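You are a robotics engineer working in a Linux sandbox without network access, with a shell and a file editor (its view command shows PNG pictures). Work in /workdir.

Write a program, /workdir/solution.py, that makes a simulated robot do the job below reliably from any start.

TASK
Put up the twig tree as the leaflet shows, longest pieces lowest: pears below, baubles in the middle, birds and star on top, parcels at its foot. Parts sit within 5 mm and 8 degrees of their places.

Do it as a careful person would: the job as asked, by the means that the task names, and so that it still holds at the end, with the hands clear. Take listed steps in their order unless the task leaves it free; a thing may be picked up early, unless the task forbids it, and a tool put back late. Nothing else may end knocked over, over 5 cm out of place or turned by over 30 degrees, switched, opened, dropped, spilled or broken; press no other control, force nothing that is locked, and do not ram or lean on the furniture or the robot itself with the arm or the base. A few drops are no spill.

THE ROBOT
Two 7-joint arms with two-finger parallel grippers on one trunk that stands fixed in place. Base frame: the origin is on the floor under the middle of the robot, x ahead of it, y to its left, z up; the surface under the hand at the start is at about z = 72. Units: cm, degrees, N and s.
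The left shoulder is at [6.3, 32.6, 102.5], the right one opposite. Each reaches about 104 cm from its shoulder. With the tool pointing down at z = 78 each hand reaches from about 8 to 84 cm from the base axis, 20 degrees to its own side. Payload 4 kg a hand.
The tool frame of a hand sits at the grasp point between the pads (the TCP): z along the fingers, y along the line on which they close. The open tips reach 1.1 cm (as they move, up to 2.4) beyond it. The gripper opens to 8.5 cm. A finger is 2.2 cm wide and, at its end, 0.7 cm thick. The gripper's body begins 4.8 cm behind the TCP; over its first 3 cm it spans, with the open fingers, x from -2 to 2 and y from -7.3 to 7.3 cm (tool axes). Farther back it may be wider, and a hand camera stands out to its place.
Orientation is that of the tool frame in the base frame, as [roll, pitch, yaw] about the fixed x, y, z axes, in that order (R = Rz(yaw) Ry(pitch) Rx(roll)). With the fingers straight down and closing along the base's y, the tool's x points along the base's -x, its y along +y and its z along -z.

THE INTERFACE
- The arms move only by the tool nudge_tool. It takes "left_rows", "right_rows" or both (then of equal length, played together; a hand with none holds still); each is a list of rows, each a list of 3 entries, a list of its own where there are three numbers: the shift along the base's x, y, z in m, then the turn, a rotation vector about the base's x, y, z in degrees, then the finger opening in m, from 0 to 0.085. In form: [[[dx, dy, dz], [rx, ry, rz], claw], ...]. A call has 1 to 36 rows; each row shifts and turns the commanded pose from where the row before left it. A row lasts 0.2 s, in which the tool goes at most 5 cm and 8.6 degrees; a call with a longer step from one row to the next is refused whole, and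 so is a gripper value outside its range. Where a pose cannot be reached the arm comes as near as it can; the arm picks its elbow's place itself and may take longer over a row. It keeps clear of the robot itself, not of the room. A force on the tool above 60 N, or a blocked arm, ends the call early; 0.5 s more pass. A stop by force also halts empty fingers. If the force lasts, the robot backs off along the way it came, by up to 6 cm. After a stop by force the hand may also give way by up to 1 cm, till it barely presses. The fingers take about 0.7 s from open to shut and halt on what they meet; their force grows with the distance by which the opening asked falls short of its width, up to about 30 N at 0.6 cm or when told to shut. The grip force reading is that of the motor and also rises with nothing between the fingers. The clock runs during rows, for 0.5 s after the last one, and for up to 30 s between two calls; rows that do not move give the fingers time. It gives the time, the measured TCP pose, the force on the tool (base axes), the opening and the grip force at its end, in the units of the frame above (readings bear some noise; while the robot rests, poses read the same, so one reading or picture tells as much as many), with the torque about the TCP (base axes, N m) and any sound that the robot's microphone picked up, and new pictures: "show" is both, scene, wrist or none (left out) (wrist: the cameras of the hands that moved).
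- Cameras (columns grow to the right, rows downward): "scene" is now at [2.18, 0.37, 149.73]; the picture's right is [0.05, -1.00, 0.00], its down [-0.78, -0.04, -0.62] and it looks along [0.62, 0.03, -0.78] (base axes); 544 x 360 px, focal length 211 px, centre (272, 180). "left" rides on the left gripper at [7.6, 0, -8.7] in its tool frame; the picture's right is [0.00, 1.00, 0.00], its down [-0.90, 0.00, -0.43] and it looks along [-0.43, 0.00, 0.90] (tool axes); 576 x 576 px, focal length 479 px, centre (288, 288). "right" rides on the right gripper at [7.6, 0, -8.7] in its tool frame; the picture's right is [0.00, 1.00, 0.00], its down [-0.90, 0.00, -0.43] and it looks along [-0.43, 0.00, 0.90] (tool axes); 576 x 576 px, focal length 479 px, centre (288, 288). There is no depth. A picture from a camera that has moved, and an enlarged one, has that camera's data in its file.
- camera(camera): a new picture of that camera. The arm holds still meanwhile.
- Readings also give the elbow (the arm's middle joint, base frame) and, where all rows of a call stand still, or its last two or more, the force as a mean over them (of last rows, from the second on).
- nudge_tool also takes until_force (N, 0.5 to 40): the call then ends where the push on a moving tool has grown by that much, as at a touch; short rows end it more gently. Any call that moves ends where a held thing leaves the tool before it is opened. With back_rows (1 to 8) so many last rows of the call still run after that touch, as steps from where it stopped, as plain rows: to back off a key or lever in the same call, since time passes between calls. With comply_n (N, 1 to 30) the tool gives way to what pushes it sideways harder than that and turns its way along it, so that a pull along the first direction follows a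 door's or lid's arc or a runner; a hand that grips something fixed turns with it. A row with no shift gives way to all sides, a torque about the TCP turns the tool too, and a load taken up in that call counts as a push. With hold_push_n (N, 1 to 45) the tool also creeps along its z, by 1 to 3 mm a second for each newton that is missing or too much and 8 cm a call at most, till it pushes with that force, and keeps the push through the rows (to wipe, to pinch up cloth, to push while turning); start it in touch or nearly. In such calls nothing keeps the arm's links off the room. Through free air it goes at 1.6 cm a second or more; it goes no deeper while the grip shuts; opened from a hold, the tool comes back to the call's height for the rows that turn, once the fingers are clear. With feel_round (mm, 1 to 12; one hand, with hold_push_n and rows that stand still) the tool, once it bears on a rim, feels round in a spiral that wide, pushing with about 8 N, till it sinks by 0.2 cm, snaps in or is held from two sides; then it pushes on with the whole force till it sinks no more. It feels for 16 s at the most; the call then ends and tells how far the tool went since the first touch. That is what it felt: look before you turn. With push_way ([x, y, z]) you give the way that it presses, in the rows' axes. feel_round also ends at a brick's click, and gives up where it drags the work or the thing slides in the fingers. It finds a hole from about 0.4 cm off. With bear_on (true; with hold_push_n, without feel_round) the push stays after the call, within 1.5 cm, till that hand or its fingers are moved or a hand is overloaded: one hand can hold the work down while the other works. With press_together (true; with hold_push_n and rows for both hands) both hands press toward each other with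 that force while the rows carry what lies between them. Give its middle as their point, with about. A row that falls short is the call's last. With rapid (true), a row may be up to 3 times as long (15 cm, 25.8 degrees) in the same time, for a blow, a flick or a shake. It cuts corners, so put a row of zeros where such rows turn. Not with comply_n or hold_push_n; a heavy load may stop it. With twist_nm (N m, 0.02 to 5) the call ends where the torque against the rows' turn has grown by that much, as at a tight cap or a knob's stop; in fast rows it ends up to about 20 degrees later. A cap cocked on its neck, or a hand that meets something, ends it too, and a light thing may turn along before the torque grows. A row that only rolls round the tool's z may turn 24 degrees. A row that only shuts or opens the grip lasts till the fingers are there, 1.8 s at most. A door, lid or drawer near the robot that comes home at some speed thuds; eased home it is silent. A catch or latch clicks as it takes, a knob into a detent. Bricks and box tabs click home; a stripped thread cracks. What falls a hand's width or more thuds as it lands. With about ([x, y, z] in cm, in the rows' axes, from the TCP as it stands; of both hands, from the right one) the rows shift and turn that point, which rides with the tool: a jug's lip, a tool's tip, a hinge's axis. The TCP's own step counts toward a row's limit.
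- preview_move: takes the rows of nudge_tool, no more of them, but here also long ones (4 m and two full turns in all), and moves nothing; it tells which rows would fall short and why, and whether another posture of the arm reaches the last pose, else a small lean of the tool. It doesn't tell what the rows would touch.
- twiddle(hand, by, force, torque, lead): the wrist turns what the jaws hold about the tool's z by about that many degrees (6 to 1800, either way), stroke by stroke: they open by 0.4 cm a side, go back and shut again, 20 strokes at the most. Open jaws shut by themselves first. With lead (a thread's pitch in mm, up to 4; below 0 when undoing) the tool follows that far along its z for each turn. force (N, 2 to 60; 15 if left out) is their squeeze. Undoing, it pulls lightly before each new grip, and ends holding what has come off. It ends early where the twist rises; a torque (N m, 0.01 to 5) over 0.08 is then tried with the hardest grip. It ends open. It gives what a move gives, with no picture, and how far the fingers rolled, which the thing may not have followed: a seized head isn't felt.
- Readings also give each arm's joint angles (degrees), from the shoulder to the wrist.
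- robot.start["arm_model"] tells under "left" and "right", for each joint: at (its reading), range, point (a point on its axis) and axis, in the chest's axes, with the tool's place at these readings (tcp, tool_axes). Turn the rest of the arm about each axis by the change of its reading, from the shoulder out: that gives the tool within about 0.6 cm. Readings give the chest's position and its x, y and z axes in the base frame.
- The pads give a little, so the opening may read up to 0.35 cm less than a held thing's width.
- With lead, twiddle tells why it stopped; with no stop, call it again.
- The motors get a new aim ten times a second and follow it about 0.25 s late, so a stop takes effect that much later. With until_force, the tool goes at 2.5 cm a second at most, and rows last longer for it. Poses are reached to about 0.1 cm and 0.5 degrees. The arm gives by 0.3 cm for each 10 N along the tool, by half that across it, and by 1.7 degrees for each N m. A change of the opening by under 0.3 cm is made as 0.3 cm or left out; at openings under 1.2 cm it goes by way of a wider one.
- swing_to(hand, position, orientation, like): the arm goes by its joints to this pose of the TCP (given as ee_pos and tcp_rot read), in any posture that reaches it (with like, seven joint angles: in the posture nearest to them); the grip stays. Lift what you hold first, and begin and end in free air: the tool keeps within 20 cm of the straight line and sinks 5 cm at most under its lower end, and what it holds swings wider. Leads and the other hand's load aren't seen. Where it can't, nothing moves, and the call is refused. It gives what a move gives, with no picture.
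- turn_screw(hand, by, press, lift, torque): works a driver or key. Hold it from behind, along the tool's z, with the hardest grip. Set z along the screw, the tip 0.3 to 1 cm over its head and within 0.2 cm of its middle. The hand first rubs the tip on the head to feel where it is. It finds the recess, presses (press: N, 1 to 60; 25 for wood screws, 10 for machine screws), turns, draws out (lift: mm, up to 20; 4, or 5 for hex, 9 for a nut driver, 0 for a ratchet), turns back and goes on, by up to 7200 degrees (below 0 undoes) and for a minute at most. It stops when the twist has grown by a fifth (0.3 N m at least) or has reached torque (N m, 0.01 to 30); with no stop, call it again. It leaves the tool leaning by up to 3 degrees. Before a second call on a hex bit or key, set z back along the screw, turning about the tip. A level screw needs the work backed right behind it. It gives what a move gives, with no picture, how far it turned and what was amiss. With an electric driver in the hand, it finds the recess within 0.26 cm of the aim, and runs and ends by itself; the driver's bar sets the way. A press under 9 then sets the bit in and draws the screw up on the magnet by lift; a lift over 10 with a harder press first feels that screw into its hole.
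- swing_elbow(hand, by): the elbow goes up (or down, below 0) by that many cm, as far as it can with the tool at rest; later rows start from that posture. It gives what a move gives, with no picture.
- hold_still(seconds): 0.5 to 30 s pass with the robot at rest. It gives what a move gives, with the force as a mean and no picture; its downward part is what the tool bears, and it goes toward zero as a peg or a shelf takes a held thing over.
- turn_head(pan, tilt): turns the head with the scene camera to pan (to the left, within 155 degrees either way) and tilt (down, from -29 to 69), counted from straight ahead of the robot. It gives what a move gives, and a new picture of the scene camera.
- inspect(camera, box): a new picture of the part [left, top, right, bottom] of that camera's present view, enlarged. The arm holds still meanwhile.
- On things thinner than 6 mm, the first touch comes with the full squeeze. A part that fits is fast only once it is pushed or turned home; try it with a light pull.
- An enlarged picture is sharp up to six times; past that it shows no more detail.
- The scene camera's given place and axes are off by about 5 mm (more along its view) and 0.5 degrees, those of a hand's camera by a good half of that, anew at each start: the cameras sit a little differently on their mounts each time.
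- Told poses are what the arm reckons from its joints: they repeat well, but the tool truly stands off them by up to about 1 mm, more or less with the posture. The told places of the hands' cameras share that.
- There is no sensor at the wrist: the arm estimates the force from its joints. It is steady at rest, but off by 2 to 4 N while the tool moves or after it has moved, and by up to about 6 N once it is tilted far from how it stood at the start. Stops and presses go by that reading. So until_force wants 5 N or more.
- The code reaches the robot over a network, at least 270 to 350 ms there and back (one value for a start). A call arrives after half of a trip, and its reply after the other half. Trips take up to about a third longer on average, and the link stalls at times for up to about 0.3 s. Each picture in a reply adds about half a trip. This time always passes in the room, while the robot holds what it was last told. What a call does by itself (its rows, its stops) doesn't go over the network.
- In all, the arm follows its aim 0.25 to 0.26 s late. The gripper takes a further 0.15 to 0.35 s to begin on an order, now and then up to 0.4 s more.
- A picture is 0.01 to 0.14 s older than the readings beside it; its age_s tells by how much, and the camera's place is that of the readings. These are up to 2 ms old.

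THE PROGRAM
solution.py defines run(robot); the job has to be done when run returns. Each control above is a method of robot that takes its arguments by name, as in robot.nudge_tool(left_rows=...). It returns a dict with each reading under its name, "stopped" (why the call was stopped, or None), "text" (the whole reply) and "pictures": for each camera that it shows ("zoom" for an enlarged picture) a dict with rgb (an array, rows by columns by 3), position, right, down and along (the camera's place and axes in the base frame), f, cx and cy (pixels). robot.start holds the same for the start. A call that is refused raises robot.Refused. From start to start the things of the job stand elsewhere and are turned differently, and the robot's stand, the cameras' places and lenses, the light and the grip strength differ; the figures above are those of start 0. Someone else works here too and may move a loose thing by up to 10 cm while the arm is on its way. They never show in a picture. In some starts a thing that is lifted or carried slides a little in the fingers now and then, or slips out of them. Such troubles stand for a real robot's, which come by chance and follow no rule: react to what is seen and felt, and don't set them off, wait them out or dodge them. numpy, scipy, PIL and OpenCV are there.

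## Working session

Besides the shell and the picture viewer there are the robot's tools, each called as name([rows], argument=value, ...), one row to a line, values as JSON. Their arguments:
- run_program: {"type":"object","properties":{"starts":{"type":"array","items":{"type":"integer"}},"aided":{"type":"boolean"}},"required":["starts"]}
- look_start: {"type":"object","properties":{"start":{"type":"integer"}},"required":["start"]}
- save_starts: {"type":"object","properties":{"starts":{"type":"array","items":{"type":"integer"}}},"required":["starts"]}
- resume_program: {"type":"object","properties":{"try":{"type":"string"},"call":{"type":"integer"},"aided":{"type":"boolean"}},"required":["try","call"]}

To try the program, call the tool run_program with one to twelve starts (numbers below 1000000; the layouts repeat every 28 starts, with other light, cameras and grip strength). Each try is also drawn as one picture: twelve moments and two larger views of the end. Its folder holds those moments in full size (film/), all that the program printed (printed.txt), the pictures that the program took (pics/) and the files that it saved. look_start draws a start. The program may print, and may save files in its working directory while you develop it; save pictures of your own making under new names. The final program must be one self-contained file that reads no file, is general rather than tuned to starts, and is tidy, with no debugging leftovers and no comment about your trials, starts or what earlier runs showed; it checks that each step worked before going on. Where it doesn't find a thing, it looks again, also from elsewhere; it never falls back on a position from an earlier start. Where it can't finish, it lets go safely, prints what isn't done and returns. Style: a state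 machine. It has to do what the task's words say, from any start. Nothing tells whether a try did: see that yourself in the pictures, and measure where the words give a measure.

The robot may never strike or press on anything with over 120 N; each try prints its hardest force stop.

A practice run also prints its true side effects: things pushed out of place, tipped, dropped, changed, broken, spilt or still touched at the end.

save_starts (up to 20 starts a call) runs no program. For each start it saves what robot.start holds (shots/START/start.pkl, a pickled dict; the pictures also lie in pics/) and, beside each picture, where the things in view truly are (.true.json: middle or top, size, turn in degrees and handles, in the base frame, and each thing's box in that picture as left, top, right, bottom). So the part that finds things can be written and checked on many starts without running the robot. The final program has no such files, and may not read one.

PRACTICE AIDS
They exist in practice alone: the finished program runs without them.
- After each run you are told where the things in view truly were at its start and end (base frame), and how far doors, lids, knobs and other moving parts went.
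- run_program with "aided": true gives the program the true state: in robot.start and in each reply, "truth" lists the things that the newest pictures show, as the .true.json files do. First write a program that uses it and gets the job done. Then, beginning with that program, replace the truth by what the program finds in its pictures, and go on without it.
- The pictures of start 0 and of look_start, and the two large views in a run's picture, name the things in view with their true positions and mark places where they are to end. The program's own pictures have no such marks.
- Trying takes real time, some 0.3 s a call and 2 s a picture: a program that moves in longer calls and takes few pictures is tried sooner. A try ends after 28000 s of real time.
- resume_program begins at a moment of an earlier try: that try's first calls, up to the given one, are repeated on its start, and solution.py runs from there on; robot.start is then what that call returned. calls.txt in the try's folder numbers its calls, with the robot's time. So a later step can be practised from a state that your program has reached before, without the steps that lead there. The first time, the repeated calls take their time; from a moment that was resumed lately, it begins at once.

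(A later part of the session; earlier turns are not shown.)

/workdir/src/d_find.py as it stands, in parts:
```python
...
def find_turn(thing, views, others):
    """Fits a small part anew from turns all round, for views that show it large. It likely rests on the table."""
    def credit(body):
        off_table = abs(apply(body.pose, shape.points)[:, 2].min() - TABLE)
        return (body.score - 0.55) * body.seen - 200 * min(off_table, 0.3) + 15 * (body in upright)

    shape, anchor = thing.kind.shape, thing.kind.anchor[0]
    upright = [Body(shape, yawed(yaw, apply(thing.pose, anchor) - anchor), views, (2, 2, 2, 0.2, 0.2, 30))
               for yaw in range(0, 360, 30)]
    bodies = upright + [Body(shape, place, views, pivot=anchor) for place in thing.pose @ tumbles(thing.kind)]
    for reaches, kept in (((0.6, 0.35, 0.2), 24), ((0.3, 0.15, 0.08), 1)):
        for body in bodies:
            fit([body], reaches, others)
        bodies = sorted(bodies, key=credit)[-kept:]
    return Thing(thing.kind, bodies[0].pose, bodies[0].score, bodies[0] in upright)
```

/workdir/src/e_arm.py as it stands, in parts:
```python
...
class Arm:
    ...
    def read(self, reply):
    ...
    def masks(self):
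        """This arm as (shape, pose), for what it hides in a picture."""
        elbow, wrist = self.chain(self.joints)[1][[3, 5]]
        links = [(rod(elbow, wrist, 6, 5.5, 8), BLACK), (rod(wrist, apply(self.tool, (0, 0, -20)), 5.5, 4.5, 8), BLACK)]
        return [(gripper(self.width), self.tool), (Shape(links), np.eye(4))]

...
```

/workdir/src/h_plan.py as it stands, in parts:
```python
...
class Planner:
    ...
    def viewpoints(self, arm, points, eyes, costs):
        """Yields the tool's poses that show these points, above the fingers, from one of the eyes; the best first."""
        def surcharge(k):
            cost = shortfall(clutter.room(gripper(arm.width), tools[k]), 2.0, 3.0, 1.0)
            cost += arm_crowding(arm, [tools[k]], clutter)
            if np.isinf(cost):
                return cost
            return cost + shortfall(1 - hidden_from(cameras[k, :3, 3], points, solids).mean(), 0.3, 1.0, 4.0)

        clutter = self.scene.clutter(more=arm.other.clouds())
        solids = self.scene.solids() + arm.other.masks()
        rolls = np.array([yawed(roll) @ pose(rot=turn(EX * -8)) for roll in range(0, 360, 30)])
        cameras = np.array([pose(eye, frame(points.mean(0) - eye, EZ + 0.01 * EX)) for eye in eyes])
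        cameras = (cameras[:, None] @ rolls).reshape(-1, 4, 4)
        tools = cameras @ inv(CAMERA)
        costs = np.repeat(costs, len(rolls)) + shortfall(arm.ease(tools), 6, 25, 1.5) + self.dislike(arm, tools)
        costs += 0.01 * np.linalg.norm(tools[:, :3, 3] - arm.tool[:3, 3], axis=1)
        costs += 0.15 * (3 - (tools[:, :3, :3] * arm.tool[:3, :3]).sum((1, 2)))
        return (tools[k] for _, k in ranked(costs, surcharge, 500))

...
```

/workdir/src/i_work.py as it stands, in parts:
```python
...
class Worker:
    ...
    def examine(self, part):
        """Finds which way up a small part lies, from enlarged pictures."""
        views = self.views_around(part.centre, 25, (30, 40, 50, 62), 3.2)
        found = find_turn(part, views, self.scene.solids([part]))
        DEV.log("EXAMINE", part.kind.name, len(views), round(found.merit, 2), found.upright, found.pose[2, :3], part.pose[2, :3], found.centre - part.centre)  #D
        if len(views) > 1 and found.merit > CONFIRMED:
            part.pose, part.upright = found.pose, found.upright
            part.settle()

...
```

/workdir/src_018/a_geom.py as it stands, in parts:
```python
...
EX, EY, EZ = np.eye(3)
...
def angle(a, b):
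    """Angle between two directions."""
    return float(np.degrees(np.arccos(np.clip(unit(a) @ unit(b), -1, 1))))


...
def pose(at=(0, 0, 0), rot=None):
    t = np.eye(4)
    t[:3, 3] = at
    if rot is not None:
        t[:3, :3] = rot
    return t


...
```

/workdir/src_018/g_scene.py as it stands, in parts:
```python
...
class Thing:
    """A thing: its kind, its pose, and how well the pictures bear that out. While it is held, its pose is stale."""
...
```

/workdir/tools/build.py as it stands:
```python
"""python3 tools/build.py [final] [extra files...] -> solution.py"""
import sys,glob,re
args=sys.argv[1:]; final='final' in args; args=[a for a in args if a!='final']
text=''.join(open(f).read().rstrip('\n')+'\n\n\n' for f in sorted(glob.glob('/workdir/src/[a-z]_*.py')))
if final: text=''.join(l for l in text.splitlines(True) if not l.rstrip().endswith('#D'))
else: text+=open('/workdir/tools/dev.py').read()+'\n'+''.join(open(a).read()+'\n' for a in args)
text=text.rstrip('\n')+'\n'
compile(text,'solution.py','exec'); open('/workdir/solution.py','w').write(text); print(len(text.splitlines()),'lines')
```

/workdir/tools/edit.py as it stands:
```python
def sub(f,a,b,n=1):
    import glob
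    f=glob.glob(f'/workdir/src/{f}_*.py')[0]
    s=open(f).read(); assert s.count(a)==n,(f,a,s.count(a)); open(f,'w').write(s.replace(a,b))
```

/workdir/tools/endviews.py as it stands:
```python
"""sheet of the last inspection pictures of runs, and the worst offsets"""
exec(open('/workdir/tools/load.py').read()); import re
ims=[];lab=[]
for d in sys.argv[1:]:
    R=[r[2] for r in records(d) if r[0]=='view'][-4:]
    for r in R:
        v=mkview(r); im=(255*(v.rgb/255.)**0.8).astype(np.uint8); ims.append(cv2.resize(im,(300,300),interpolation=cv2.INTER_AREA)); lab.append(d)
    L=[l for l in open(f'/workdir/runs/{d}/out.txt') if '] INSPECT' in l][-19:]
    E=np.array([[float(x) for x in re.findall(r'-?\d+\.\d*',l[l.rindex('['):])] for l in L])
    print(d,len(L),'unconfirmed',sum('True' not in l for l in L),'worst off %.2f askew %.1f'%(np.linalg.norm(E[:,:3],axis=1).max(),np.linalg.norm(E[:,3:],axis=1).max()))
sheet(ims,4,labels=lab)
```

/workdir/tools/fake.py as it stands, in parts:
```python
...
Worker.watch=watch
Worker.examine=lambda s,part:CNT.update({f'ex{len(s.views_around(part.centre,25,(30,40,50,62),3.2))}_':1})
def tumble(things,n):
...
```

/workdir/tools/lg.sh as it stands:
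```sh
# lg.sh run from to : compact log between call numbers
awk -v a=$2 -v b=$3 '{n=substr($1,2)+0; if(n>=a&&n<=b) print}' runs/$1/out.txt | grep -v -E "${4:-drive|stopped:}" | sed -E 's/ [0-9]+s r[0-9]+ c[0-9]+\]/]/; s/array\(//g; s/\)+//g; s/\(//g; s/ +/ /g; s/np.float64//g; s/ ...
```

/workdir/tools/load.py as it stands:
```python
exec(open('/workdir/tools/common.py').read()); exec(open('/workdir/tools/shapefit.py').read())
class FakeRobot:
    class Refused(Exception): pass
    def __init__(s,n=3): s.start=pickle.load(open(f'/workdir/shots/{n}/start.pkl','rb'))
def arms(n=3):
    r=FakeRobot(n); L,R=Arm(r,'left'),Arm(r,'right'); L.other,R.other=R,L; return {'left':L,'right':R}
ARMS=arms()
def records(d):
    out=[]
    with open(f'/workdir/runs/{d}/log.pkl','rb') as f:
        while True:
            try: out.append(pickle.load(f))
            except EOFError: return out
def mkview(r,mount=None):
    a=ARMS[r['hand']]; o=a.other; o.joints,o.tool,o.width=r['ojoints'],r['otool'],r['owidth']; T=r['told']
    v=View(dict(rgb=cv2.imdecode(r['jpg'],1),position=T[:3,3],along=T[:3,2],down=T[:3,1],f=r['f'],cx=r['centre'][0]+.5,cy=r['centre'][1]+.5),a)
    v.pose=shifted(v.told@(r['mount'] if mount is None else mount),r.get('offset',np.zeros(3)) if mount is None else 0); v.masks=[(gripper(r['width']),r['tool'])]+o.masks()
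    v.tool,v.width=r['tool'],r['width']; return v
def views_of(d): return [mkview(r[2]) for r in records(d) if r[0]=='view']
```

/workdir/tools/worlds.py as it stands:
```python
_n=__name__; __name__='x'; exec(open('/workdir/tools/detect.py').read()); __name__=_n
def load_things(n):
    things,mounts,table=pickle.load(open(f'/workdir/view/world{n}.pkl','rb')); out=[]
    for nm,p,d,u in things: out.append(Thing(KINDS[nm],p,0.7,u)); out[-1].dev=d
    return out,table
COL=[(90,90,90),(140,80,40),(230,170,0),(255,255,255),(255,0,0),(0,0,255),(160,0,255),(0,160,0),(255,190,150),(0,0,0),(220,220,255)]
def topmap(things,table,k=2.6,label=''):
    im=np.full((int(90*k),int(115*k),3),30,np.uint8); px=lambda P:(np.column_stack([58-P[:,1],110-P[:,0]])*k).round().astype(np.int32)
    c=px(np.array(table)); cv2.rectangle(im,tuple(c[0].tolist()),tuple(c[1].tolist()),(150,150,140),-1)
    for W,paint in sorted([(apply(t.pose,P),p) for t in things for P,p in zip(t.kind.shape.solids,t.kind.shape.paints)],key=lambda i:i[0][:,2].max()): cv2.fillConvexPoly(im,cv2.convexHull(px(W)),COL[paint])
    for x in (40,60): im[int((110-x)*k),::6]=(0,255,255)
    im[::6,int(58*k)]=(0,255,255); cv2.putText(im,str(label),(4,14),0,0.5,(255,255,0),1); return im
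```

```bash
cd /workdir; for r in 020_start8 020_start9; do grep -E "TROUBLE|TEST|EXAMINE |swing home|== (HAND_OVER|PUT_DOWN|SURVEY|INSPECT)|SITS (bird|bauble|pear|.*parcel)" runs/$r/out.txt | grep -v "test drop" | sed -E 's/ r[0-9]+ c[0-9]+\]/]/; s/ +/ /g' | cut -c1-150; echo; done; python3 tools/endviews.py 020_start8 020_start9
```

```text
[8 15s] == SURVEY 
[100 218s] TESTDROP purple parcel [44. 12. 72.]
[112 242s] == EXAMINE purple parcel
[123 264s] EXAMINE purple parcel 4 0.82 False [0. 1. 0.] [ 0. -1. 0.] [-0.02 -0.01 -0.03]
[132 292s] TESTDROP red parcel [ 36. -14. 72.]
[144 315s] == EXAMINE red parcel
[152 332s] EXAMINE red parcel 4 0.79 True [-0. -0. 1.] [-0. 0. 1.] [-0. 0.01 0. ]
[175 388s] SITS red parcel [-0. 0.07 0. 0.26 0.45 0.37]
[184 409s] TESTDROP white parcel [ 46. -30. 72.]
[194 424s] == EXAMINE white parcel
[203 440s] EXAMINE white parcel 4 0.79 False [-0. -0.01 1. ] [-0. 0. 1.] [ 0.03 0.02 -0.02]
[205 458s] TESTODD right [ -64. 41.4 -89.5 104.2 -137.5 -79.1 -35.4] False
[205 458s] swing home right [ -64. 41.4 -89.5 104.2 -137.5 -79.1 -35.4]
[226 514s] SITS white parcel [ 0.01 0.04 0. 0.26 0.17 -0.14]
[231 529s] == PUT_DOWN 
[241 548s] == EXAMINE 
[251 564s] EXAMINE purple parcel 4 0.77 True [0. 0. 1.] [ 0. -0. 1.] [ 0.01 0.02 -0.01]
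[272 614s] SITS purple parcel [ 0.02 -0.02 0.01 -0.37 -0.16 0.03]
[295 666s] TESTODD left [-158.1 -16.7 -133.7 104.4 -13.2 64.6 -151. ] False
[295 666s] swing home left [-158.1 -16.7 -133.7 104.4 -13.2 64.6 -151. ]
[389 878s] == PUT_DOWN 
[397 897s] !! TROUBLE the medium branch is not where it was 
[413 929s] == HAND_OVER medium branch
[462 1040s] == HAND_OVER short branch
[490 1104s] == HAND_OVER short branch
[550 1233s] TESTDROP pear [ 42. -12. 72.]
[563 1262s] == EXAMINE pear
[563 1262s] EXAMINE pear 0 0.0 True [0. 0. 1.] [0. 0. 1.] [0. 0. 0.]
[576 1320s] TESTDROP pear [ 42. -12. 72.]
[591 1352s] == EXAMINE pear
[601 1374s] EXAMINE pear 4 0.82 False [-0.09 -0.9 -0.42] [-0.11 -0.9 -0.42] [ 0. -0.02 -0.01]
[601 1374s] == EXAMINE pear
[601 1374s] EXAMINE pear 0 0.0 True [0. 0. 1.] [-0. 0. 1.] [0. 0. 0.]
[606 1403s] == HAND_OVER pear
[629 1447s] SITS pear [-0.03 0.03 0.01 -0.21 0.71 0. ]
[633 1483s] !! TROUBLE the pear is not where it was 
[644 1505s] == EXAMINE 
[648 1518s] EXAMINE pear 2 0.85 False [-0.89 0.14 -0.42] [ 0.88 -0.23 -0.42] [-0. 0. -0.02]
[653 1552s] == PUT_DOWN 
[659 1564s] == EXAMINE 
[669 1594s] EXAMINE pear 4 0.84 False [ 0.16 0.89 -0.42] [0.59 0.72 0.37] [ 0.05 -0.07 -0.56]
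[674 1622s] == HAND_OVER pear
[703 1689s] SITS pear [-0.05 0.01 0.01 0.13 1.1 -0. ]
[711 1711s] TESTDROP bauble [ 44. -10. 72.]
[723 1737s] == EXAMINE bauble
[732 1756s] EXAMINE bauble 4 0.79 True [-0. -0. 1.] [-0. -0. 1.] [-0. 0. 0.01]
[744 1811s] TESTDROP bauble [ 44. -10. 72.]
[754 1829s] == EXAMINE bauble
[764 1857s] EXAMINE bauble 4 0.89 False [ 0.27 0.35 -0.9 ] [0. 0. 1.] [ 0. 0.08 -0.03]
[772 1897s] TESTDROP bauble [40. -2. 72.]
[784 1923s] == EXAMINE bauble
[797 1964s] EXAMINE bauble 4 0.87 False [-0.09 -0.43 -0.9 ] [-0.41 0.91 0.1 ] [ 0.02 0.05 -0.14]
[805 2019s] == HAND_OVER bauble
[830 2072s] SITS bauble [-0.04 -0.02 0. -0.27 1.22 0. ]
[837 2102s] == HAND_OVER bauble
[864 2177s] SITS bauble [-0.03 0.01 0. 0.18 0.64 -0. ]
[875 2204s] TESTDROP bird [ 58. -30. 72.]
[886 2220s] == EXAMINE bird
[895 2240s] EXAMINE bird 4 0.87 False [ 0.06 0.92 -0.38] [ 0.69 -0.13 0.72] [-0.08 0.26 -0.6 ]
[903 2289s] TESTDROP bird [ 42. -12. 72.]
[914 2309s] == EXAMINE bird
[922 2326s] EXAMINE bird 4 0.89 False [ 0.06 0.93 -0.37] [ 0.06 0.92 -0.38] [ 0.01 0.02 -0.05]
[927 2371s] == HAND_OVER bird
[949 2407s] SITS bird [-0.05 0.06 0.02 0.27 0.89 0.73]
[954 2428s] == HAND_OVER bird
[982 2487s] SITS bird [-0.01 0.04 0.02 0.44 0.79 -0.24]
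[982 2487s] == INSPECT bird

[8 16s] == SURVEY 
[93 187s] == EXAMINE 
[101 221s] EXAMINE pear 4 0.85 True [ 0. -0. 1.] [-0.06 0.05 1. ] [-0.03 -0.01 -0.01]
[110 252s] TESTDROP white parcel [ 44. -10. 72.]
[123 282s] == EXAMINE white parcel
[134 309s] EXAMINE white parcel 4 0.86 False [-0.01 1. -0. ] [ 0. -0. 1.] [ 0.09 -0.06 -0.15]
[143 339s] TESTDROP purple parcel [ 48. -22. 72.]
[153 354s] == EXAMINE purple parcel
[164 383s] EXAMINE purple parcel 4 0.8 False [-1. 0. -0.] [ 0. -0. 1.] [-0.13 -0.1 -0.1 ]
[178 429s] TESTDROP red parcel [ 58. -36. 72.]
[189 447s] == EXAMINE red parcel
[198 466s] EXAMINE red parcel 4 0.76 False [ 1. 0. -0.01] [-1. -0.01 -0. ] [ 0.03 -0.02 0. ]
[201 488s] TESTODD right [ -64. 41.8 -90. 104.1 -137.2 -79.5 -35.7] False
[201 488s] swing home right [ -64. 41.8 -90. 104.1 -137.2 -79.5 -35.7]
[224 557s] SITS white parcel [-0.03 0.08 0. 0.34 0.31 -0.11]
[230 584s] == HAND_OVER purple parcel
[254 627s] SITS purple parcel [-0.01 0.04 0.01 -0. 0.37 -0.24]
[259 644s] == PUT_DOWN 
[267 660s] == EXAMINE 
[276 679s] EXAMINE red parcel 4 0.86 True [ 0. -0. 1.] [-0. 0. 1.] [-0.04 -0.02 0.03]
[296 725s] SITS red parcel [-0.06 0.05 0.01 -0.32 0.05 -0.36]
[298 734s] TESTODD left [-158.2 -16.7 -133.9 104.6 -13.3 64.3 -151. ] False
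[307 757s] swing home left [-158.1 -16.7 -133.8 104.6 -13.3 64.3 -150.9]
[406 968s] == PUT_DOWN 
[458 1091s] == HAND_OVER short branch
[490 1163s] == PUT_DOWN 
[493 1196s] swing home left [ 1.5 80.7 -71.8 41.5 58.6 64.4 3.6]
[508 1258s] == HAND_OVER short branch
[559 1352s] TESTDROP pear [ 42. -10. 72.]
[569 1369s] == EXAMINE pear
[579 1390s] EXAMINE pear 4 0.76 False [-0.62 0.66 -0.42] [-0.85 -0.31 -0.42] [-0.01 0.02 -0.02]
[588 1447s] !! TROUBLE the right arm finds no way 
[591 1489s] !! TROUBLE the right arm finds no way 
[607 1532s] SITS pear [-0. 0.01 -0.01 0.69 0.33 -0. ]
[612 1552s] == HAND_OVER pear
[645 1622s] SITS pear [-0.02 0.05 -0.02 0.34 1.23 -0. ]
[655 1647s] TESTDROP bauble [44. -8. 72.]
[669 1678s] == EXAMINE bauble
[679 1705s] EXAMINE bauble 4 0.72 False [ 0.05 -0.43 -0.9 ] [-0. 0. 1.] [-0.05 -0.04 -0.05]
[689 1758s] TESTDROP bauble [ 44. -10. 72.]
[708 1812s] == HAND_OVER bauble
[736 1894s] SITS bauble [ 0. -0.02 -0. 0.7 0.15 -0. ]
[736 1894s] == SURVEY bauble
[791 1984s] == EXAMINE bauble
[799 2007s] EXAMINE bauble 4 0.84 False [-0.11 0.94 -0.33] [ 0.15 -0.27 0.95] [ 0.04 -0.06 -0.18]
[805 2043s] == HAND_OVER bauble
[828 2096s] SITS bauble [-0.02 0. -0.01 -0.47 1.61 0.01]
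[836 2117s] TESTDROP bird [ 58. -24. 72.]
[847 2134s] == EXAMINE bird
[855 2156s] EXAMINE bird 4 0.73 False [ 0.08 -0.92 -0.38] [ 0.09 -0.93 -0.36] [ 0.06 0.04 -0.06]
[864 2207s] TESTDROP bird [42. -6. 72.]
[876 2231s] == EXAMINE bird
[887 2257s] EXAMINE bird 4 0.85 True [-0. -0. 1.] [-0. 0. 1.] [0.01 0.02 0.02]
[896 2303s] TESTDROP bird [40. 2. 72.]
[906 2317s] == EXAMINE bird
[915 2337s] EXAMINE bird 4 0.73 False [ 0.07 0.92 -0.38] [ 0.07 0.93 -0.36] [ 0.05 0.04 -0.05]
[923 2395s] == HAND_OVER bird
[949 2441s] SITS bird [-0.07 0.01 0.02 0.2 1.08 0.53]
[954 2460s] == PUT_DOWN 
[960 2500s] == EXAMINE 
[968 2517s] EXAMINE bird 4 0.85 False [ 0.05 -0.93 -0.37] [ 0.05 -0.93 -0.36] [ 0.02 -0.01 0.03]
[973 2560s] == HAND_OVER bird
[1000 2611s] SITS bird [-0.04 0.03 0.01 -0.53 0.68 0.13]
[1000 2611s] == INSPECT bird

020_start8 19 unconfirmed 0 worst off 0.16 askew 1.9
020_start9 19 unconfirmed 0 worst off 0.16 askew 2.2
```

View /workdir/view/a.png

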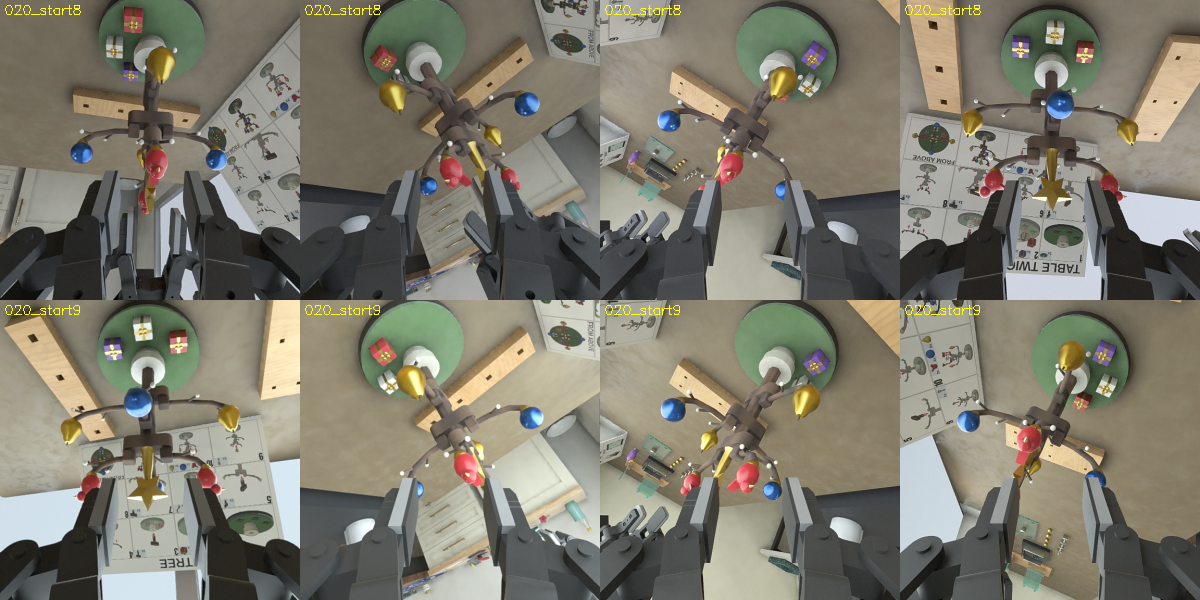

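```bash
cd /workdir && bash tools/lg.sh 020_start8 548 648 'drive|hover|push|^.{0,8}loc' | cut -c1-200 | head -60; echo; bash tools/lg.sh 020_start9 579 596 'hover|push' | cut -c1-200
```

```text
[550] TESTDROP pear [42. -12. 72.]
[550] !! TROUBLE test drop 
[550] == RECOVER pear
[552] == LOOK_AGAIN pear
[563] loc 0.0s | bird v195:0.99/27 [.14 .03 -.00 -0.0 -0.0 -0.6]
[563] found ['pear', 0.55, [51.11, -13.73, 72.02]] of 1
[563] == CHOOSE pear
[563] == EXAMINE pear
[563] EXAMINE pear 0 0.0 True [0. 0. 1.] [0. 0. 1.] [0. 0. 0.]
[563] == CHOOSE pear
[563] options [0.2, 6.2, 0.9, 6.7]
[563] == PICK_UP pear
[563] pick pear [63.01 -27.09 72. ] 0.2 right 2.76 4.16 [0. -0. -1.]
[567] loc 0.0s | pear v198:0.80/86 [-.01 -.05 -.02 -0.0 0.0 -1.1]
[569] grip right pear 2.76 2.73 [0.5 -1. 0.8]
[570] == CARRY pear
[576] TESTDROP pear [42. -12. 72.]
[576] !! TROUBLE test drop 
[576] == RECOVER pear
[578] == LOOK_AGAIN pear
[591] loc 0.5s | pear v201:0.59/81 v200:0.64/81 v202:0.44/63 v199:0.20/54 [.04 -.02 .03 0.0 -0.0 -0.5]
[591] found ['pear', 0.74, [45.21, -17.8, 73.74], 'pear', 0.56, [51.15, -13.75, 72.06]] of 2
[591] == CHOOSE pear
[591] == EXAMINE pear
[601] EXAMINE pear 4 0.82 False [-0.09 -0.9 -0.42] [-0.11 -0.9 -0.42] [0. -0.02 -0.01]
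[601] == CHOOSE pear
[601] == EXAMINE pear
[601] EXAMINE pear 0 0.0 True [0. 0. 1.] [-0. 0. 1.] [0. 0. 0.]
[601] == CHOOSE pear
[601] options [4.4, inf, 4.6, inf]
[601] == PICK_UP pear
[601] pick pear [45.2 -17.81 73.8 ] 4.4 left 2.76 4.16 [-0.24 -0.25 -0.94]
[603] loc 0.0s | pear v207:0.81/177 [.01 -.01 .03 -0.7 0.9 0.1]
[605] grip left pear 2.76 2.67 [3.8 3. -1.3]
[606] == CARRY pear
[606] == HAND_OVER pear
[608] loc 0.0s | pear v208:0.74/179 [-.00 -.02 .02 0.4 -1.1 -0.4]
[612] loc 0.0s | pear v209:0.91/69 v210:0.80/180 [-.03 .04 -.01 0.6 1.1 -0.1] cam[.03 -.03 .04 0.0 0.0 -0.0]
[614] grip right pear 2.76 2.67 [0.5 -0.1 0.9]
[616] == CARRY pear
[616] == SEAT pear
[618] loc 0.1s | pear v211:0.84/76 [-.04 .02 .06 0.5 0.4 -0.6] | long branch v211:0.83/68 [.16 .05 .04 -0.1 0.2 -0.5]
[622] loc 0.1s | pear v212:0.83/76 v213:0.76/70 [.03 .01 .05 0.2 0.3 1.1] | long branch v212:0.76/46 v213:0.83/106 [-.08 -.09 .03 -0.0 0.9 0.5] cam[.03 .01 -.01 -0.0 0.1 -0.0]
[625] loc 0.8s | pear v214:0.84/76 v215:0.72/68 [-.01 .01 -.03 0.1 -0.2 -0.6] | long branch v214:0.54/30 v215:0.72/62 [.01 .01 .01 0.1 0.6 0.5] cam[.03 -.01 -.00 0.0 0.1 -0.0]
[629] == VERIFY pear
[629] loc 0.1s | pear v216:0.94/80 v217:0.72/90 [-.09 -.02 .09 -0.4 0.8 -0.3] | long branch v216:0.70/46 v217:0.84/63 [-.14 .02 .16 0.3 1.2 -0.5] cam[.03 -.01 -.02 0.0 0.0 0.0]
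[629] SITS pear [-0.03 0.03 0.01 -0.21 0.71 0. ]
[629] == CHOOSE pear
[629] options [inf]
[629] == REARRANGE pear
[629] == PICK_UP 
[629] pick pear [51.15 -13.75 72. ] 1.0 left 2.76 4.16 [-0.02 0.13 -0.99]
[633] loc 0.2s | pear v218:0.49/57 [-.05 -.03 .01 -0.0 -0.0 0.3]
[633] !! TROUBLE the pear is not where it was 
[633] == RECOVER 
[634] == LOOK_AGAIN 
[644] loc 2.0s | base v222:0.81/319 v219:0.45/208 v220:0.75/136 v221:0.71/149 [.03 .01 .05 -0.1 0.1 0.2]
[644] loc 0.8s | trunk holder v219:0.90/181 v221:0.94/215 v220:0.77/186 v222:0.93/154 [-.09 .06 .13 -0.1 0.5 -0.2]
[644] loc 0.0s | bird v222:0.99/42 [-.05 -.08 .00 -0.0 -0.0 0.2]
[644] loc 0.7s | pear v219:0.35/87 v220:0.61/77 v222:0.50/66 v221:0.51/69 [.03 -.03 .05 -0.0 -0.0 -0.4]

[579] EXAMINE pear 4 0.76 False [-0.62 0.66 -0.42] [-0.85 -0.31 -0.42] [-0.01 0.02 -0.02]
[579] == CHOOSE pear
[579] options [0.0, 3.7, 0.8, 3.9]
[579] == PICK_UP pear
[579] pick pear [53.14 -28.55 72.06] 0.0 right 2.76 4.16 [-0. 0. -1.]
[580] drive right 18 0.08733601465153155, 0.158797876544153 [-28.5 54.5 -59.9 97.4 53.2 61.5 -43.8] 46
[581] loc 0.0s | pear v202:0.75/86 [-.10 -.08 -.04 0.0 -0.1 -2.3]
[583] grip right pear 2.76 2.65 [3.3 -0.1 1.7]
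[584] == CARRY pear
[586] drive left 36 0.2226885282764136, 0.14142131834550722 [-90.8 28. -81.6 97.3 27.5 71.5 -85.1] 37
[588] drive right 12 0.08323380036628078, 0.24487768570831692 [-86. 51.1 -107.5 97.3 51.7 91.2 -110.6] 74
[588] !! TROUBLE the right arm finds no way 
[588] == RECOVER pear
[590] == CHOOSE pear
[590] == CARRY pear
[591] drive right 2 0.09094151066554922, 0.1414213866453335 [-85.9 51. -107.2 97.1 51.6 91.2 -110.5] 73
[591] !! TROUBLE the right arm finds no way 
[591] == RECOVER pear
[593] == CHOOSE pear
[593] == CARRY pear
[593] == SEAT pear
[595] drive right 26 0.05363039028996089, 0.11669120914909335 [-2. 66.7 -87.4 62.3 68.2 98.5 51. ] 78
[596] loc 0.1s | pear v203:0.85/70 [-.00 .01 -.04 0.1 -0.2 0.1] | long branch v203:0.82/113 [-.18 .03 .12 0.1 0.3 -0.9]
```

```bash
cd /workdir && cat > /tmp/e7.py <<'EOF'
exec(open('tools/edit.py').read())
sub('h','''        solids = self.scene.solids() + arm.other.masks()
''','''        aimed_at = [thing for thing in self.scene.things if np.linalg.norm(thing.centre - points.mean(0)) < 0.1]
        solids = self.scene.solids(aimed_at) + arm.other.masks()
''')
sub('i','(30, 40, 50, 62), 3.2)','(30, 40, 50, 62, 76), 3.2)')
sub('d','''    return Thing(thing.kind, bodies[0].pose, bodies[0].score, bodies[0] in upright)''','''    return Thing(thing.kind, bodies[0].pose, bodies[0].score, angle(bodies[0].pose[:3, 2], EZ) < 2)''')
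EOF
python3 /tmp/e7.py; sed -i 's/(30,40,50,62),3.2/(30,40,50,62,76),3.2/' tools/fake.py; python3 tools/build.py; (python3 tools/fake.py 20 22 23 25 26 & python3 tools/fake.py 27 13 15 18 11; wait)
```

```text
2811 lines
20 102s [67. -5.] [57. -1.] put 2 ho 4 swing4 rows2658 elbow27 cal5 insp44 The tree is up.
27 123s [63. -7.] [57. -1.] put 1 ho 3 swing4 elbow30 rows2428 cal5 insp44 The tree is up.
13 43s [58. -6.] [54. -4.] put 2 ho 3 swing4 elbow41 rows2797 cal5 ex4_1 insp44 The tree is up.
22 67s [61. 15.] [45. 13.] put 3 ho 2 swing4 rows2680 elbow31 cal5 insp44 The tree is up.
15 64s [61.  9.] [55.  5.] put 2 ho 3 swing4 rows2530 elbow37 cal5 insp44 The tree is up.
18 29s [73. -9.] [51. -1.] put 1 ho 3 swing4 rows2725 elbow40 cal5 insp44 The tree is up.
23 91s [63.  2.] [55.  4.] put 4 ho 5 swing4 rows2847 elbow34 cal5 ex4_1 insp44 The tree is up.
25 28s [65.  7.] [53.  5.] put 1 ho 3 swing4 rows2712 elbow28 cal5 insp44 The tree is up.
11 66s [69.  9.] [49.  9.] put 2 ho 2 swing4 rows2550 elbow30 cal5 insp44 The tree is up.
26 62s [59. -1.] [59. -1.] put 2 ho 3 swing4 elbow28 rows2670 cal5 insp44 The tree is up.
```

run_program(starts=[48,50,51,53,54,55])

```text
start 48: the program ran to its end; ended at 1286 s after 587 calls; force stops 0; side effects: none; picture: runs/021_start48/film.png
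truly, at the start (base frame, cm): tree base middle [67.2, -5.0, 74.6], turned -90.0 degrees; tiny parcel middle [50.2, -34.7, 73.2], turned 145.0 degrees; tiny parcel middle [67.0, -34.4, 73.2], turned 76.0 degrees; tiny parcel middle [46.8, -19.4, 73.2], turned 74.0 degrees; long trunk piece middle [71.9, -20.5, 76.6], turned -90.0 degrees; long branch middle [66.8, 11.7, 73.4], turned 117.0 degrees; tree pear middle [72.6, -29.9, 73.9], turned -84.0 degrees; long branch middle [80.2, 27.1, 73.1], turned 2.0 degrees; tree pear middle [73.7, -36.4, 73.9], turned -107.0 degrees; medium trunk piece middle [42.0, -12.1, 75.3], turned -91.0 degrees; medium branch middle [79.4, 7.7, 72.9], turned 70.0 degrees; tree bauble middle [80.3, -30.6, 73.2], turned -72.0 degrees; medium branch middle [54.4, -1.8, 73.3], turned -138.0 degrees; tree bauble middle [64.0, -46.2, 73.2], turned -54.0 degrees; short trunk piece middle [64.5, -20.5, 75.2], turned -90.0 degrees; short branch middle [54.1, 18.0, 74.0], turned -17.0 degrees
truly, at the end (base frame, cm): tree base middle [57.7, -1.6, 74.6], turned -91.0 degrees; tiny parcel middle [54.8, 3.3, 74.6], turned -91.0 degrees; tiny parcel middle [52.1, -1.4, 74.6], turned -1.0 degrees; tiny parcel middle [54.7, -6.3, 74.6], turned 179.0 degrees; long trunk piece middle [57.7, -1.5, 79.6], turned -91.0 degrees; long branch middle [57.8, 4.6, 84.8], turned 89.0 degrees; tree pear middle [57.5, -11.6, 88.6], turned -116.0 degrees; long branch middle [57.6, -7.6, 84.8], turned -91.0 degrees; tree pear middle [57.9, 8.7, 88.6], turned -119.0 degrees; medium trunk piece middle [57.7, -1.5, 85.3], turned 179.0 degrees; medium branch middle [62.9, -1.6, 89.9], turned -1.0 degrees; tree bauble middle [49.5, -1.3, 92.9], turned -43.0 degrees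; medium branch middle [52.6, -1.4, 89.9], turned 179.0 degrees; tree bauble middle [65.9, -1.7, 92.9], turned 95.0 degrees; short trunk piece middle [57.7, -1.5, 89.6], turned -92.0 degrees; short branch middle [57.6, -5.7, 93.5], turned -92.0 degrees
The tree is up.

start 50: the program ran to its end; ended at 1795 s after 729 calls; force stops 0; side effects: none; picture: runs/021_start50/film.png
truly, at the start (base frame, cm): tree base middle [61.1, 15.0, 74.6], turned 0.0 degrees; tiny parcel middle [40.9, -10.5, 73.2], turned -167.0 degrees; tiny parcel middle [45.3, -18.2, 73.2], turned 157.0 degrees; tiny parcel middle [64.4, -17.8, 73.2], turned -175.0 degrees; long trunk piece middle [65.7, -2.0, 76.6], turned -91.0 degrees; long branch middle [55.7, 47.0, 73.1], turned 145.0 degrees; tree pear middle [53.0, -9.0, 73.9], turned 19.0 degrees; long branch middle [43.2, 19.5, 73.1], turned -114.0 degrees; tree pear middle [66.8, -28.1, 73.9], turned -39.0 degrees; medium trunk piece middle [39.2, -2.0, 75.3], turned -81.0 degrees; medium branch middle [76.1, 47.4, 72.9], turned 3.0 degrees; tree bauble middle [68.5, -13.0, 73.2], turned -60.0 degrees; medium branch middle [70.2, 32.2, 74.9], turned 114.0 degrees; tree bauble middle [81.6, -15.1, 73.2], turned -110.0 degrees; short trunk piece middle [58.4, -1.9, 75.2], turned -91.0 degrees; short branch middle [44.1, 7.5, 73.1], turned -97.0 degrees
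truly, at the end (base frame, cm): tree base middle [45.7, 13.5, 74.6], turned -1.0 degrees; tiny parcel middle [40.9, 10.5, 74.6], turned -91.0 degrees; tiny parcel middle [45.6, 7.9, 74.6], turned -91.0 degrees; tiny parcel middle [50.5, 10.4, 74.6], turned 179.0 degrees; long trunk piece middle [45.7, 13.5, 79.6], turned -1.0 degrees; long branch middle [51.8, 13.3, 84.8], turned -1.0 degrees; tree pear middle [35.6, 13.7, 88.6], turned -63.0 degrees; long branch middle [39.6, 13.6, 84.8], turned 179.0 degrees; tree pear middle [55.8, 13.3, 88.6], turned 99.0 degrees; medium trunk piece middle [45.7, 13.5, 85.3], turned -91.0 degrees; medium branch middle [45.8, 18.6, 89.9], turned 89.0 degrees; tree bauble middle [45.5, 5.3, 92.9], turned -177.0 degrees; medium branch middle [45.6, 8.3, 89.9], turned -91.0 degrees; tree bauble middle [46.0, 21.6, 92.9], turned -13.0 degrees; short trunk piece middle [45.7, 13.5, 89.6], turned 179.0 degrees; short branch middle [49.9, 13.3, 93.5], turned -1.0 degrees
The tree is up.

start 51: the program ran to its end; ended at 1563 s after 683 calls; force stops 0; side effects: none; picture: runs/021_start51/film.png
truly, at the start (base frame, cm): tree base middle [63.0, 1.9, 74.6], turned -89.0 degrees; tiny parcel middle [40.1, -23.4, 73.2], turned 66.0 degrees; tiny parcel middle [45.3, -29.0, 73.2], turned -143.0 degrees; tiny parcel middle [38.0, -17.6, 73.2], turned -76.0 degrees; long trunk piece middle [64.8, -23.4, 73.0], turned 9.0 degrees; long branch middle [85.7, 31.9, 73.1], turned 55.0 degrees; tree pear middle [72.4, -30.6, 73.0], turned -3.0 degrees; long branch middle [44.7, 29.9, 73.1], turned 135.0 degrees; tree pear middle [64.5, -40.2, 73.9], turned -77.0 degrees; medium trunk piece middle [39.7, -7.1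, 75.3], turned -18.0 degrees; medium branch middle [76.7, 21.1, 73.1], turned 118.0 degrees; tree bauble middle [78.5, -27.2, 73.2], turned -69.0 degrees; medium branch middle [57.4, 43.1, 72.9], turned 42.0 degrees; tree bauble middle [56.4, -27.5, 73.2], turned 32.0 degrees; short trunk piece middle [59.6, -12.7, 75.2], turned -98.0 degrees; short branch middle [39.7, 8.7, 73.1], turned 33.0 degrees
truly, at the end (base frame, cm): tree base middle [56.1, 3.2, 74.6], turned -85.0 degrees; tiny parcel middle [52.8, 7.8, 74.6], turned 94.0 degrees; tiny parcel middle [50.5, 2.7, 74.6], turned 95.0 degrees; tiny parcel middle [53.5, -1.8, 74.6], turned -176.0 degrees; long trunk piece middle [56.2, 3.2, 79.6], turned 95.0 degrees; long branch middle [55.7, 9.3, 84.8], turned 95.0 degrees; tree pear middle [55.4, 13.3, 88.6], turned 12.0 degrees; long branch middle [56.6, -2.9, 84.8], turned -85.0 degrees; tree pear middle [56.9, -6.9, 88.6], turned -161.0 degrees; medium trunk piece middle [56.2, 3.2, 85.3], turned -175.0 degrees; medium branch middle [51.0, 2.8, 89.9], turned -175.0 degrees; tree bauble middle [64.3, 3.9, 92.9], turned -10.0 degrees; medium branch middle [61.3, 3.6, 89.9], turned 5.0 degrees; tree bauble middle [48.0, 2.6, 92.9], turned -1.0 degrees; short trunk piece middle [56.2, 3.2, 89.6], turned -85.0 degrees; short branch middle [55.8, 7.4, 93.5], turned 95.0 degrees
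The tree is up.

start 53: the program ran to its end; ended at 1448 s after 615 calls; force stops 0; side effects: none; picture: runs/021_start53/film.png
truly, at the start (base frame, cm): tree base middle [65.2, 7.0, 74.6], turned 26.0 degrees; tiny parcel middle [46.6, -25.0, 73.2], turned -127.0 degrees; tiny parcel middle [57.7, -33.6, 73.2], turned -107.0 degrees; tiny parcel middle [33.7, -3.9, 73.2], turned 113.0 degrees; long trunk piece middle [66.1, -11.9, 76.6], turned -94.0 degrees; long branch middle [43.8, 12.8, 73.1], turned 59.0 degrees; tree pear middle [68.6, -22.2, 73.9], turned -160.0 degrees; long branch middle [61.4, 35.1, 75.7], turned 91.0 degrees; tree pear middle [74.0, -34.6, 73.9], turned -114.0 degrees; medium trunk piece middle [46.9, -10.6, 75.3], turned 1.0 degrees; medium branch middle [61.9, 45.6, 73.3], turned 129.0 degrees; tree bauble middle [74.8, -20.6, 73.2], turned -83.0 degrees; medium branch middle [74.4, 33.5, 72.9], turned 139.0 degrees; tree bauble middle [80.1, -22.9, 73.2], turned -128.0 degrees; short trunk piece middle [58.7, -11.4, 75.2], turned -94.0 degrees; short branch middle [43.8, 39.1, 73.1], turned 133.0 degrees
truly, at the end (base frame, cm): tree base middle [54.2, 4.8, 74.6], turned 32.0 degrees; tiny parcel middle [51.7, -0.3, 74.6], turned 122.0 degrees; tiny parcel middle [57.2, 0.1, 74.6], turned -148.0 degrees; tiny parcel middle [59.8, 4.8, 74.6], turned -58.0 degrees; long trunk piece middle [54.2, 4.8, 79.6], turned -148.0 degrees; long branch middle [59.4, 8.1, 84.8], turned 32.0 degrees; tree pear middle [62.7, 10.2, 88.6], turned 117.0 degrees; long branch middle [49.0, 1.6, 84.8], turned -148.0 degrees; tree pear middle [45.6, -0.5, 88.6], turned 34.0 degrees; medium trunk piece middle [54.2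, 4.8, 85.3], turned 121.0 degrees; medium branch middle [56.9, 0.5, 89.9], turned -59.0 degrees; tree bauble middle [58.4, -2.1, 92.9], turned -109.0 degrees; medium branch middle [51.5, 9.2, 89.9], turned 121.0 degrees; tree bauble middle [49.8, 11.8, 92.9], turned -157.0 degrees; short trunk piece middle [54.2, 4.8, 89.6], turned -149.0 degrees; short branch middle [57.7, 7.0, 93.5], turned 31.0 degrees
The tree is up.

start 54: the program ran to its end; ended at 1289 s after 556 calls; force stops 0; side effects: none; picture: runs/021_start54/film.png
truly, at the start (base frame, cm): tree base middle [59.2, -0.8, 74.6], turned 54.0 degrees; tiny parcel middle [52.1, -31.6, 73.2], turned -133.0 degrees; tiny parcel middle [58.8, -33.8, 73.2], turned 108.0 degrees; tiny parcel middle [46.8, -23.9, 73.2], turned 8.0 degrees; long trunk piece middle [68.5, -15.6, 76.0], turned 14.0 degrees; long branch middle [60.5, 12.8, 72.9], turned 165.0 degrees; tree pear middle [64.9, -30.0, 73.9], turned 175.0 degrees; long branch middle [40.3, 25.8, 73.1], turned 157.0 degrees; tree pear middle [69.5, -41.8, 73.9], turned 130.0 degrees; medium trunk piece middle [42.6, -12.6, 75.3], turned 57.0 degrees; medium branch middle [42.1, 1.5, 72.9], turned -138.0 degrees; tree bauble middle [78.7, -29.5, 73.2], turned -64.0 degrees; medium branch middle [79.9, 28.8, 73.3], turned -135.0 degrees; tree bauble middle [83.3, -37.3, 73.2], turned -85.0 degrees; short trunk piece middle [59.5, -20.5, 75.2], turned -90.0 degrees; short branch middle [63.9, 25.0, 73.1], turned 27.0 degrees
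truly, at the end (base frame, cm): tree base middle [59.2, -0.8, 74.6], turned 54.0 degrees; tiny parcel middle [58.8, -6.4, 74.6], turned -127.0 degrees; tiny parcel middle [63.7, -4.1, 74.6], turned 143.0 degrees; tiny parcel middle [64.5, 1.3, 74.6], turned -126.0 degrees; long trunk piece middle [59.2, -0.8, 79.6], turned 53.0 degrees; long branch middle [62.8, 4.1, 84.8], turned 53.0 degrees; tree pear middle [53.2, -8.9, 88.6], turned 62.0 degrees; long branch middle [55.6, -5.7, 84.8], turned -127.0 degrees; tree pear middle [65.3, 7.4, 88.6], turned 62.0 degrees; medium trunk piece middle [59.2, -0.8, 85.3], turned 144.0 degrees; medium branch middle [63.4, -3.8, 89.9], turned -36.0 degrees; tree bauble middle [52.6, 3.9, 92.9], turned -100.0 degrees; medium branch middle [55.0, 2.2, 89.9], turned 144.0 degrees; tree bauble middle [65.9, -5.5, 92.9], turned -1.0 degrees; short trunk piece middle [59.2, -0.8, 89.6], turned -126.0 degrees; short branch middle [56.8, -4.2, 93.5], turned -126.0 degrees
The tree is up.

start 55: the program ran to its end; ended at 1147 s after 527 calls; force stops 0; side effects: none; picture: runs/021_start55/film.png
truly, at the start (base frame, cm): tree base middle [63.5, -6.8, 74.6], turned -177.0 degrees; tiny parcel middle [48.0, -27.3, 73.2], turned 112.0 degrees; tiny parcel middle [47.8, -36.5, 73.2], turned -14.0 degrees; tiny parcel middle [33.6, -18.6, 73.2], turned -47.0 degrees; long trunk piece middle [66.9, -20.5, 76.6], turned -90.0 degrees; long branch middle [51.8, 33.0, 73.1], turned 146.0 degrees; tree pear middle [63.9, -29.9, 73.9], turned -38.0 degrees; long branch middle [74.8, 32.4, 73.1], turned -108.0 degrees; tree pear middle [54.7, -35.1, 73.9], turned -147.0 degrees; medium trunk piece middle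 [41.4, -17.5, 75.3], turned -164.0 degrees; medium branch middle [67.8, 10.8, 72.9], turned 12.0 degrees; tree bauble middle [75.3, -29.1, 73.2], turned 166.0 degrees; medium branch middle [50.8, 11.6, 73.3], turned -10.0 degrees; tree bauble middle [73.8, -39.5, 73.2], turned 119.0 degrees; short trunk piece middle [59.5, -20.5, 75.2], turned -90.0 degrees; short branch middle [50.6, -12.4, 73.1], turned -3.0 degrees
truly, at the end (base frame, cm): tree base middle [57.8, -1.2, 74.6], turned -179.0 degrees; tiny parcel middle [62.5, 1.9, 74.6], turned -179.0 degrees; tiny parcel middle [57.7, 4.3, 74.6], turned 90.0 degrees; tiny parcel middle [52.9, 1.7, 74.6], turned 91.0 degrees; long trunk piece middle [57.8, -1.2, 79.6], turned 1.0 degrees; long branch middle [63.9, -1.2, 84.8], turned 1.0 degrees; tree pear middle [67.8, -1.1, 88.6], turned -110.0 degrees; long branch middle [51.7, -1.3, 84.8], turned -179.0 degrees; tree pear middle [47.7, -1.3, 88.6], turned 5.0 degrees; medium trunk piece middle [57.7, -1.2, 85.3], turned -89.0 degrees; medium branch middle [57.8, -6.4, 89.9], turned -89.0 degrees; tree bauble middle [57.6, 7.0, 92.9], turned 166.0 degrees; medium branch middle [57.7, 3.9, 89.9], turned 91.0 degrees; tree bauble middle [57.9, -9.4, 92.9], turned 151.0 degrees; short trunk piece middle [57.8, -1.3, 89.6], turned -179.0 degrees; short branch middle [53.6, -1.3, 93.5], turned -180.0 degrees
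The tree is up.
```

```bash
cd /workdir; R="021_start48 021_start50 021_start51 021_start53 021_start54 021_start55"; for r in $R; do echo $r $(grep -c "^.*push stopped" runs/$r/out.txt) misses; grep -E "TROUBLE|EXAMINE [a-z]+.* [0-9] |swing home|== (SURVEY|INSPECT)" runs/$r/out.txt | sed -E 's/ r[0-9]+ c[0-9]+\]/]/; s/ +/ /g' | cut -c1-130; done; python3 tools/endviews.py $R
```

```text
021_start48 0 misses
[8 16s] == SURVEY 
[99 222s] EXAMINE bauble 4 0.7 True [ 0. -0. 1.] [-0.17 0.3 0.94] [-0.02 0.03 -0.18]
[379 852s] !! TROUBLE the short branch has moved too close to the fingers that hold it 
[388 890s] !! TROUBLE the short branch is not where it was 
[573 1237s] == INSPECT bird
021_start50 0 misses
[8 15s] == SURVEY 
[137 310s] !! TROUBLE a move was stopped: stopped in row 6 (left hand): the held thing left the tool; the commanded pose is now th
[366 861s] !! TROUBLE the medium branch is not where it was 
[440 1041s] !! TROUBLE the short branch has moved too close to the fingers that hold it 
[619 1497s] !! TROUBLE a move was stopped: stopped in row 5 (right hand): the held thing left the tool; the commanded pose is now 
[633 1530s] EXAMINE bauble 3 0.91 False [-0.43 0.04 -0.9 ] [-0.12 0.43 0.89] [-0.05 -0.09 -0.22]
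[708 1727s] == INSPECT bird
021_start51 1 misses
[8 16s] == SURVEY 
[100 220s] EXAMINE pear 4 0.63 False [ 0.84 0.33 -0.43] [-0.24 0.88 -0.41] [-0.04 0.03 -0.04]
[102 246s] !! TROUBLE the base is not where it was 
[111 266s] swing home right [ 29.7 29.8 0.9 116.7 45.6 -4.4 -80.5]
[261 647s] !! TROUBLE the fingers missed the long branch 
[265 658s] !! TROUBLE the long branch is not where it was 
[355 828s] !! TROUBLE the medium branch has moved too close to the fingers that hold it 
[375 877s] !! TROUBLE the medium branch has moved too close to the fingers that hold it 
[478 1136s] !! TROUBLE the short branch is not where it was 
[668 1527s] == INSPECT bird
021_start53 1 misses
[8 15s] == SURVEY 
[517 1197s] !! TROUBLE a move was stopped: stopped in row 1 (right hand): the held thing left the tool; the commanded pose is now 
[538 1236s] EXAMINE bird 4 0.81 False [ 0.08 0.92 -0.39] [-0.06 0.96 -0.29] [-0.02 0.01 -0.09]
[601 1411s] == INSPECT bird
021_start54 0 misses
[8 16s] == SURVEY 
[543 1245s] == INSPECT bird
021_start55 0 misses
[8 29s] == SURVEY 
[516 1121s] == INSPECT bird
021_start48 19 unconfirmed 0 worst off 0.19 askew 2.5
021_start50 19 unconfirmed 1 worst off 0.42 askew 4.0
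021_start51 19 unconfirmed 0 worst off 0.17 askew 1.6
021_start53 19 unconfirmed 0 worst off 0.15 askew 1.9
021_start54 19 unconfirmed 0 worst off 0.14 askew 1.4
021_start55 19 unconfirmed 0 worst off 0.14 askew 1.6
```

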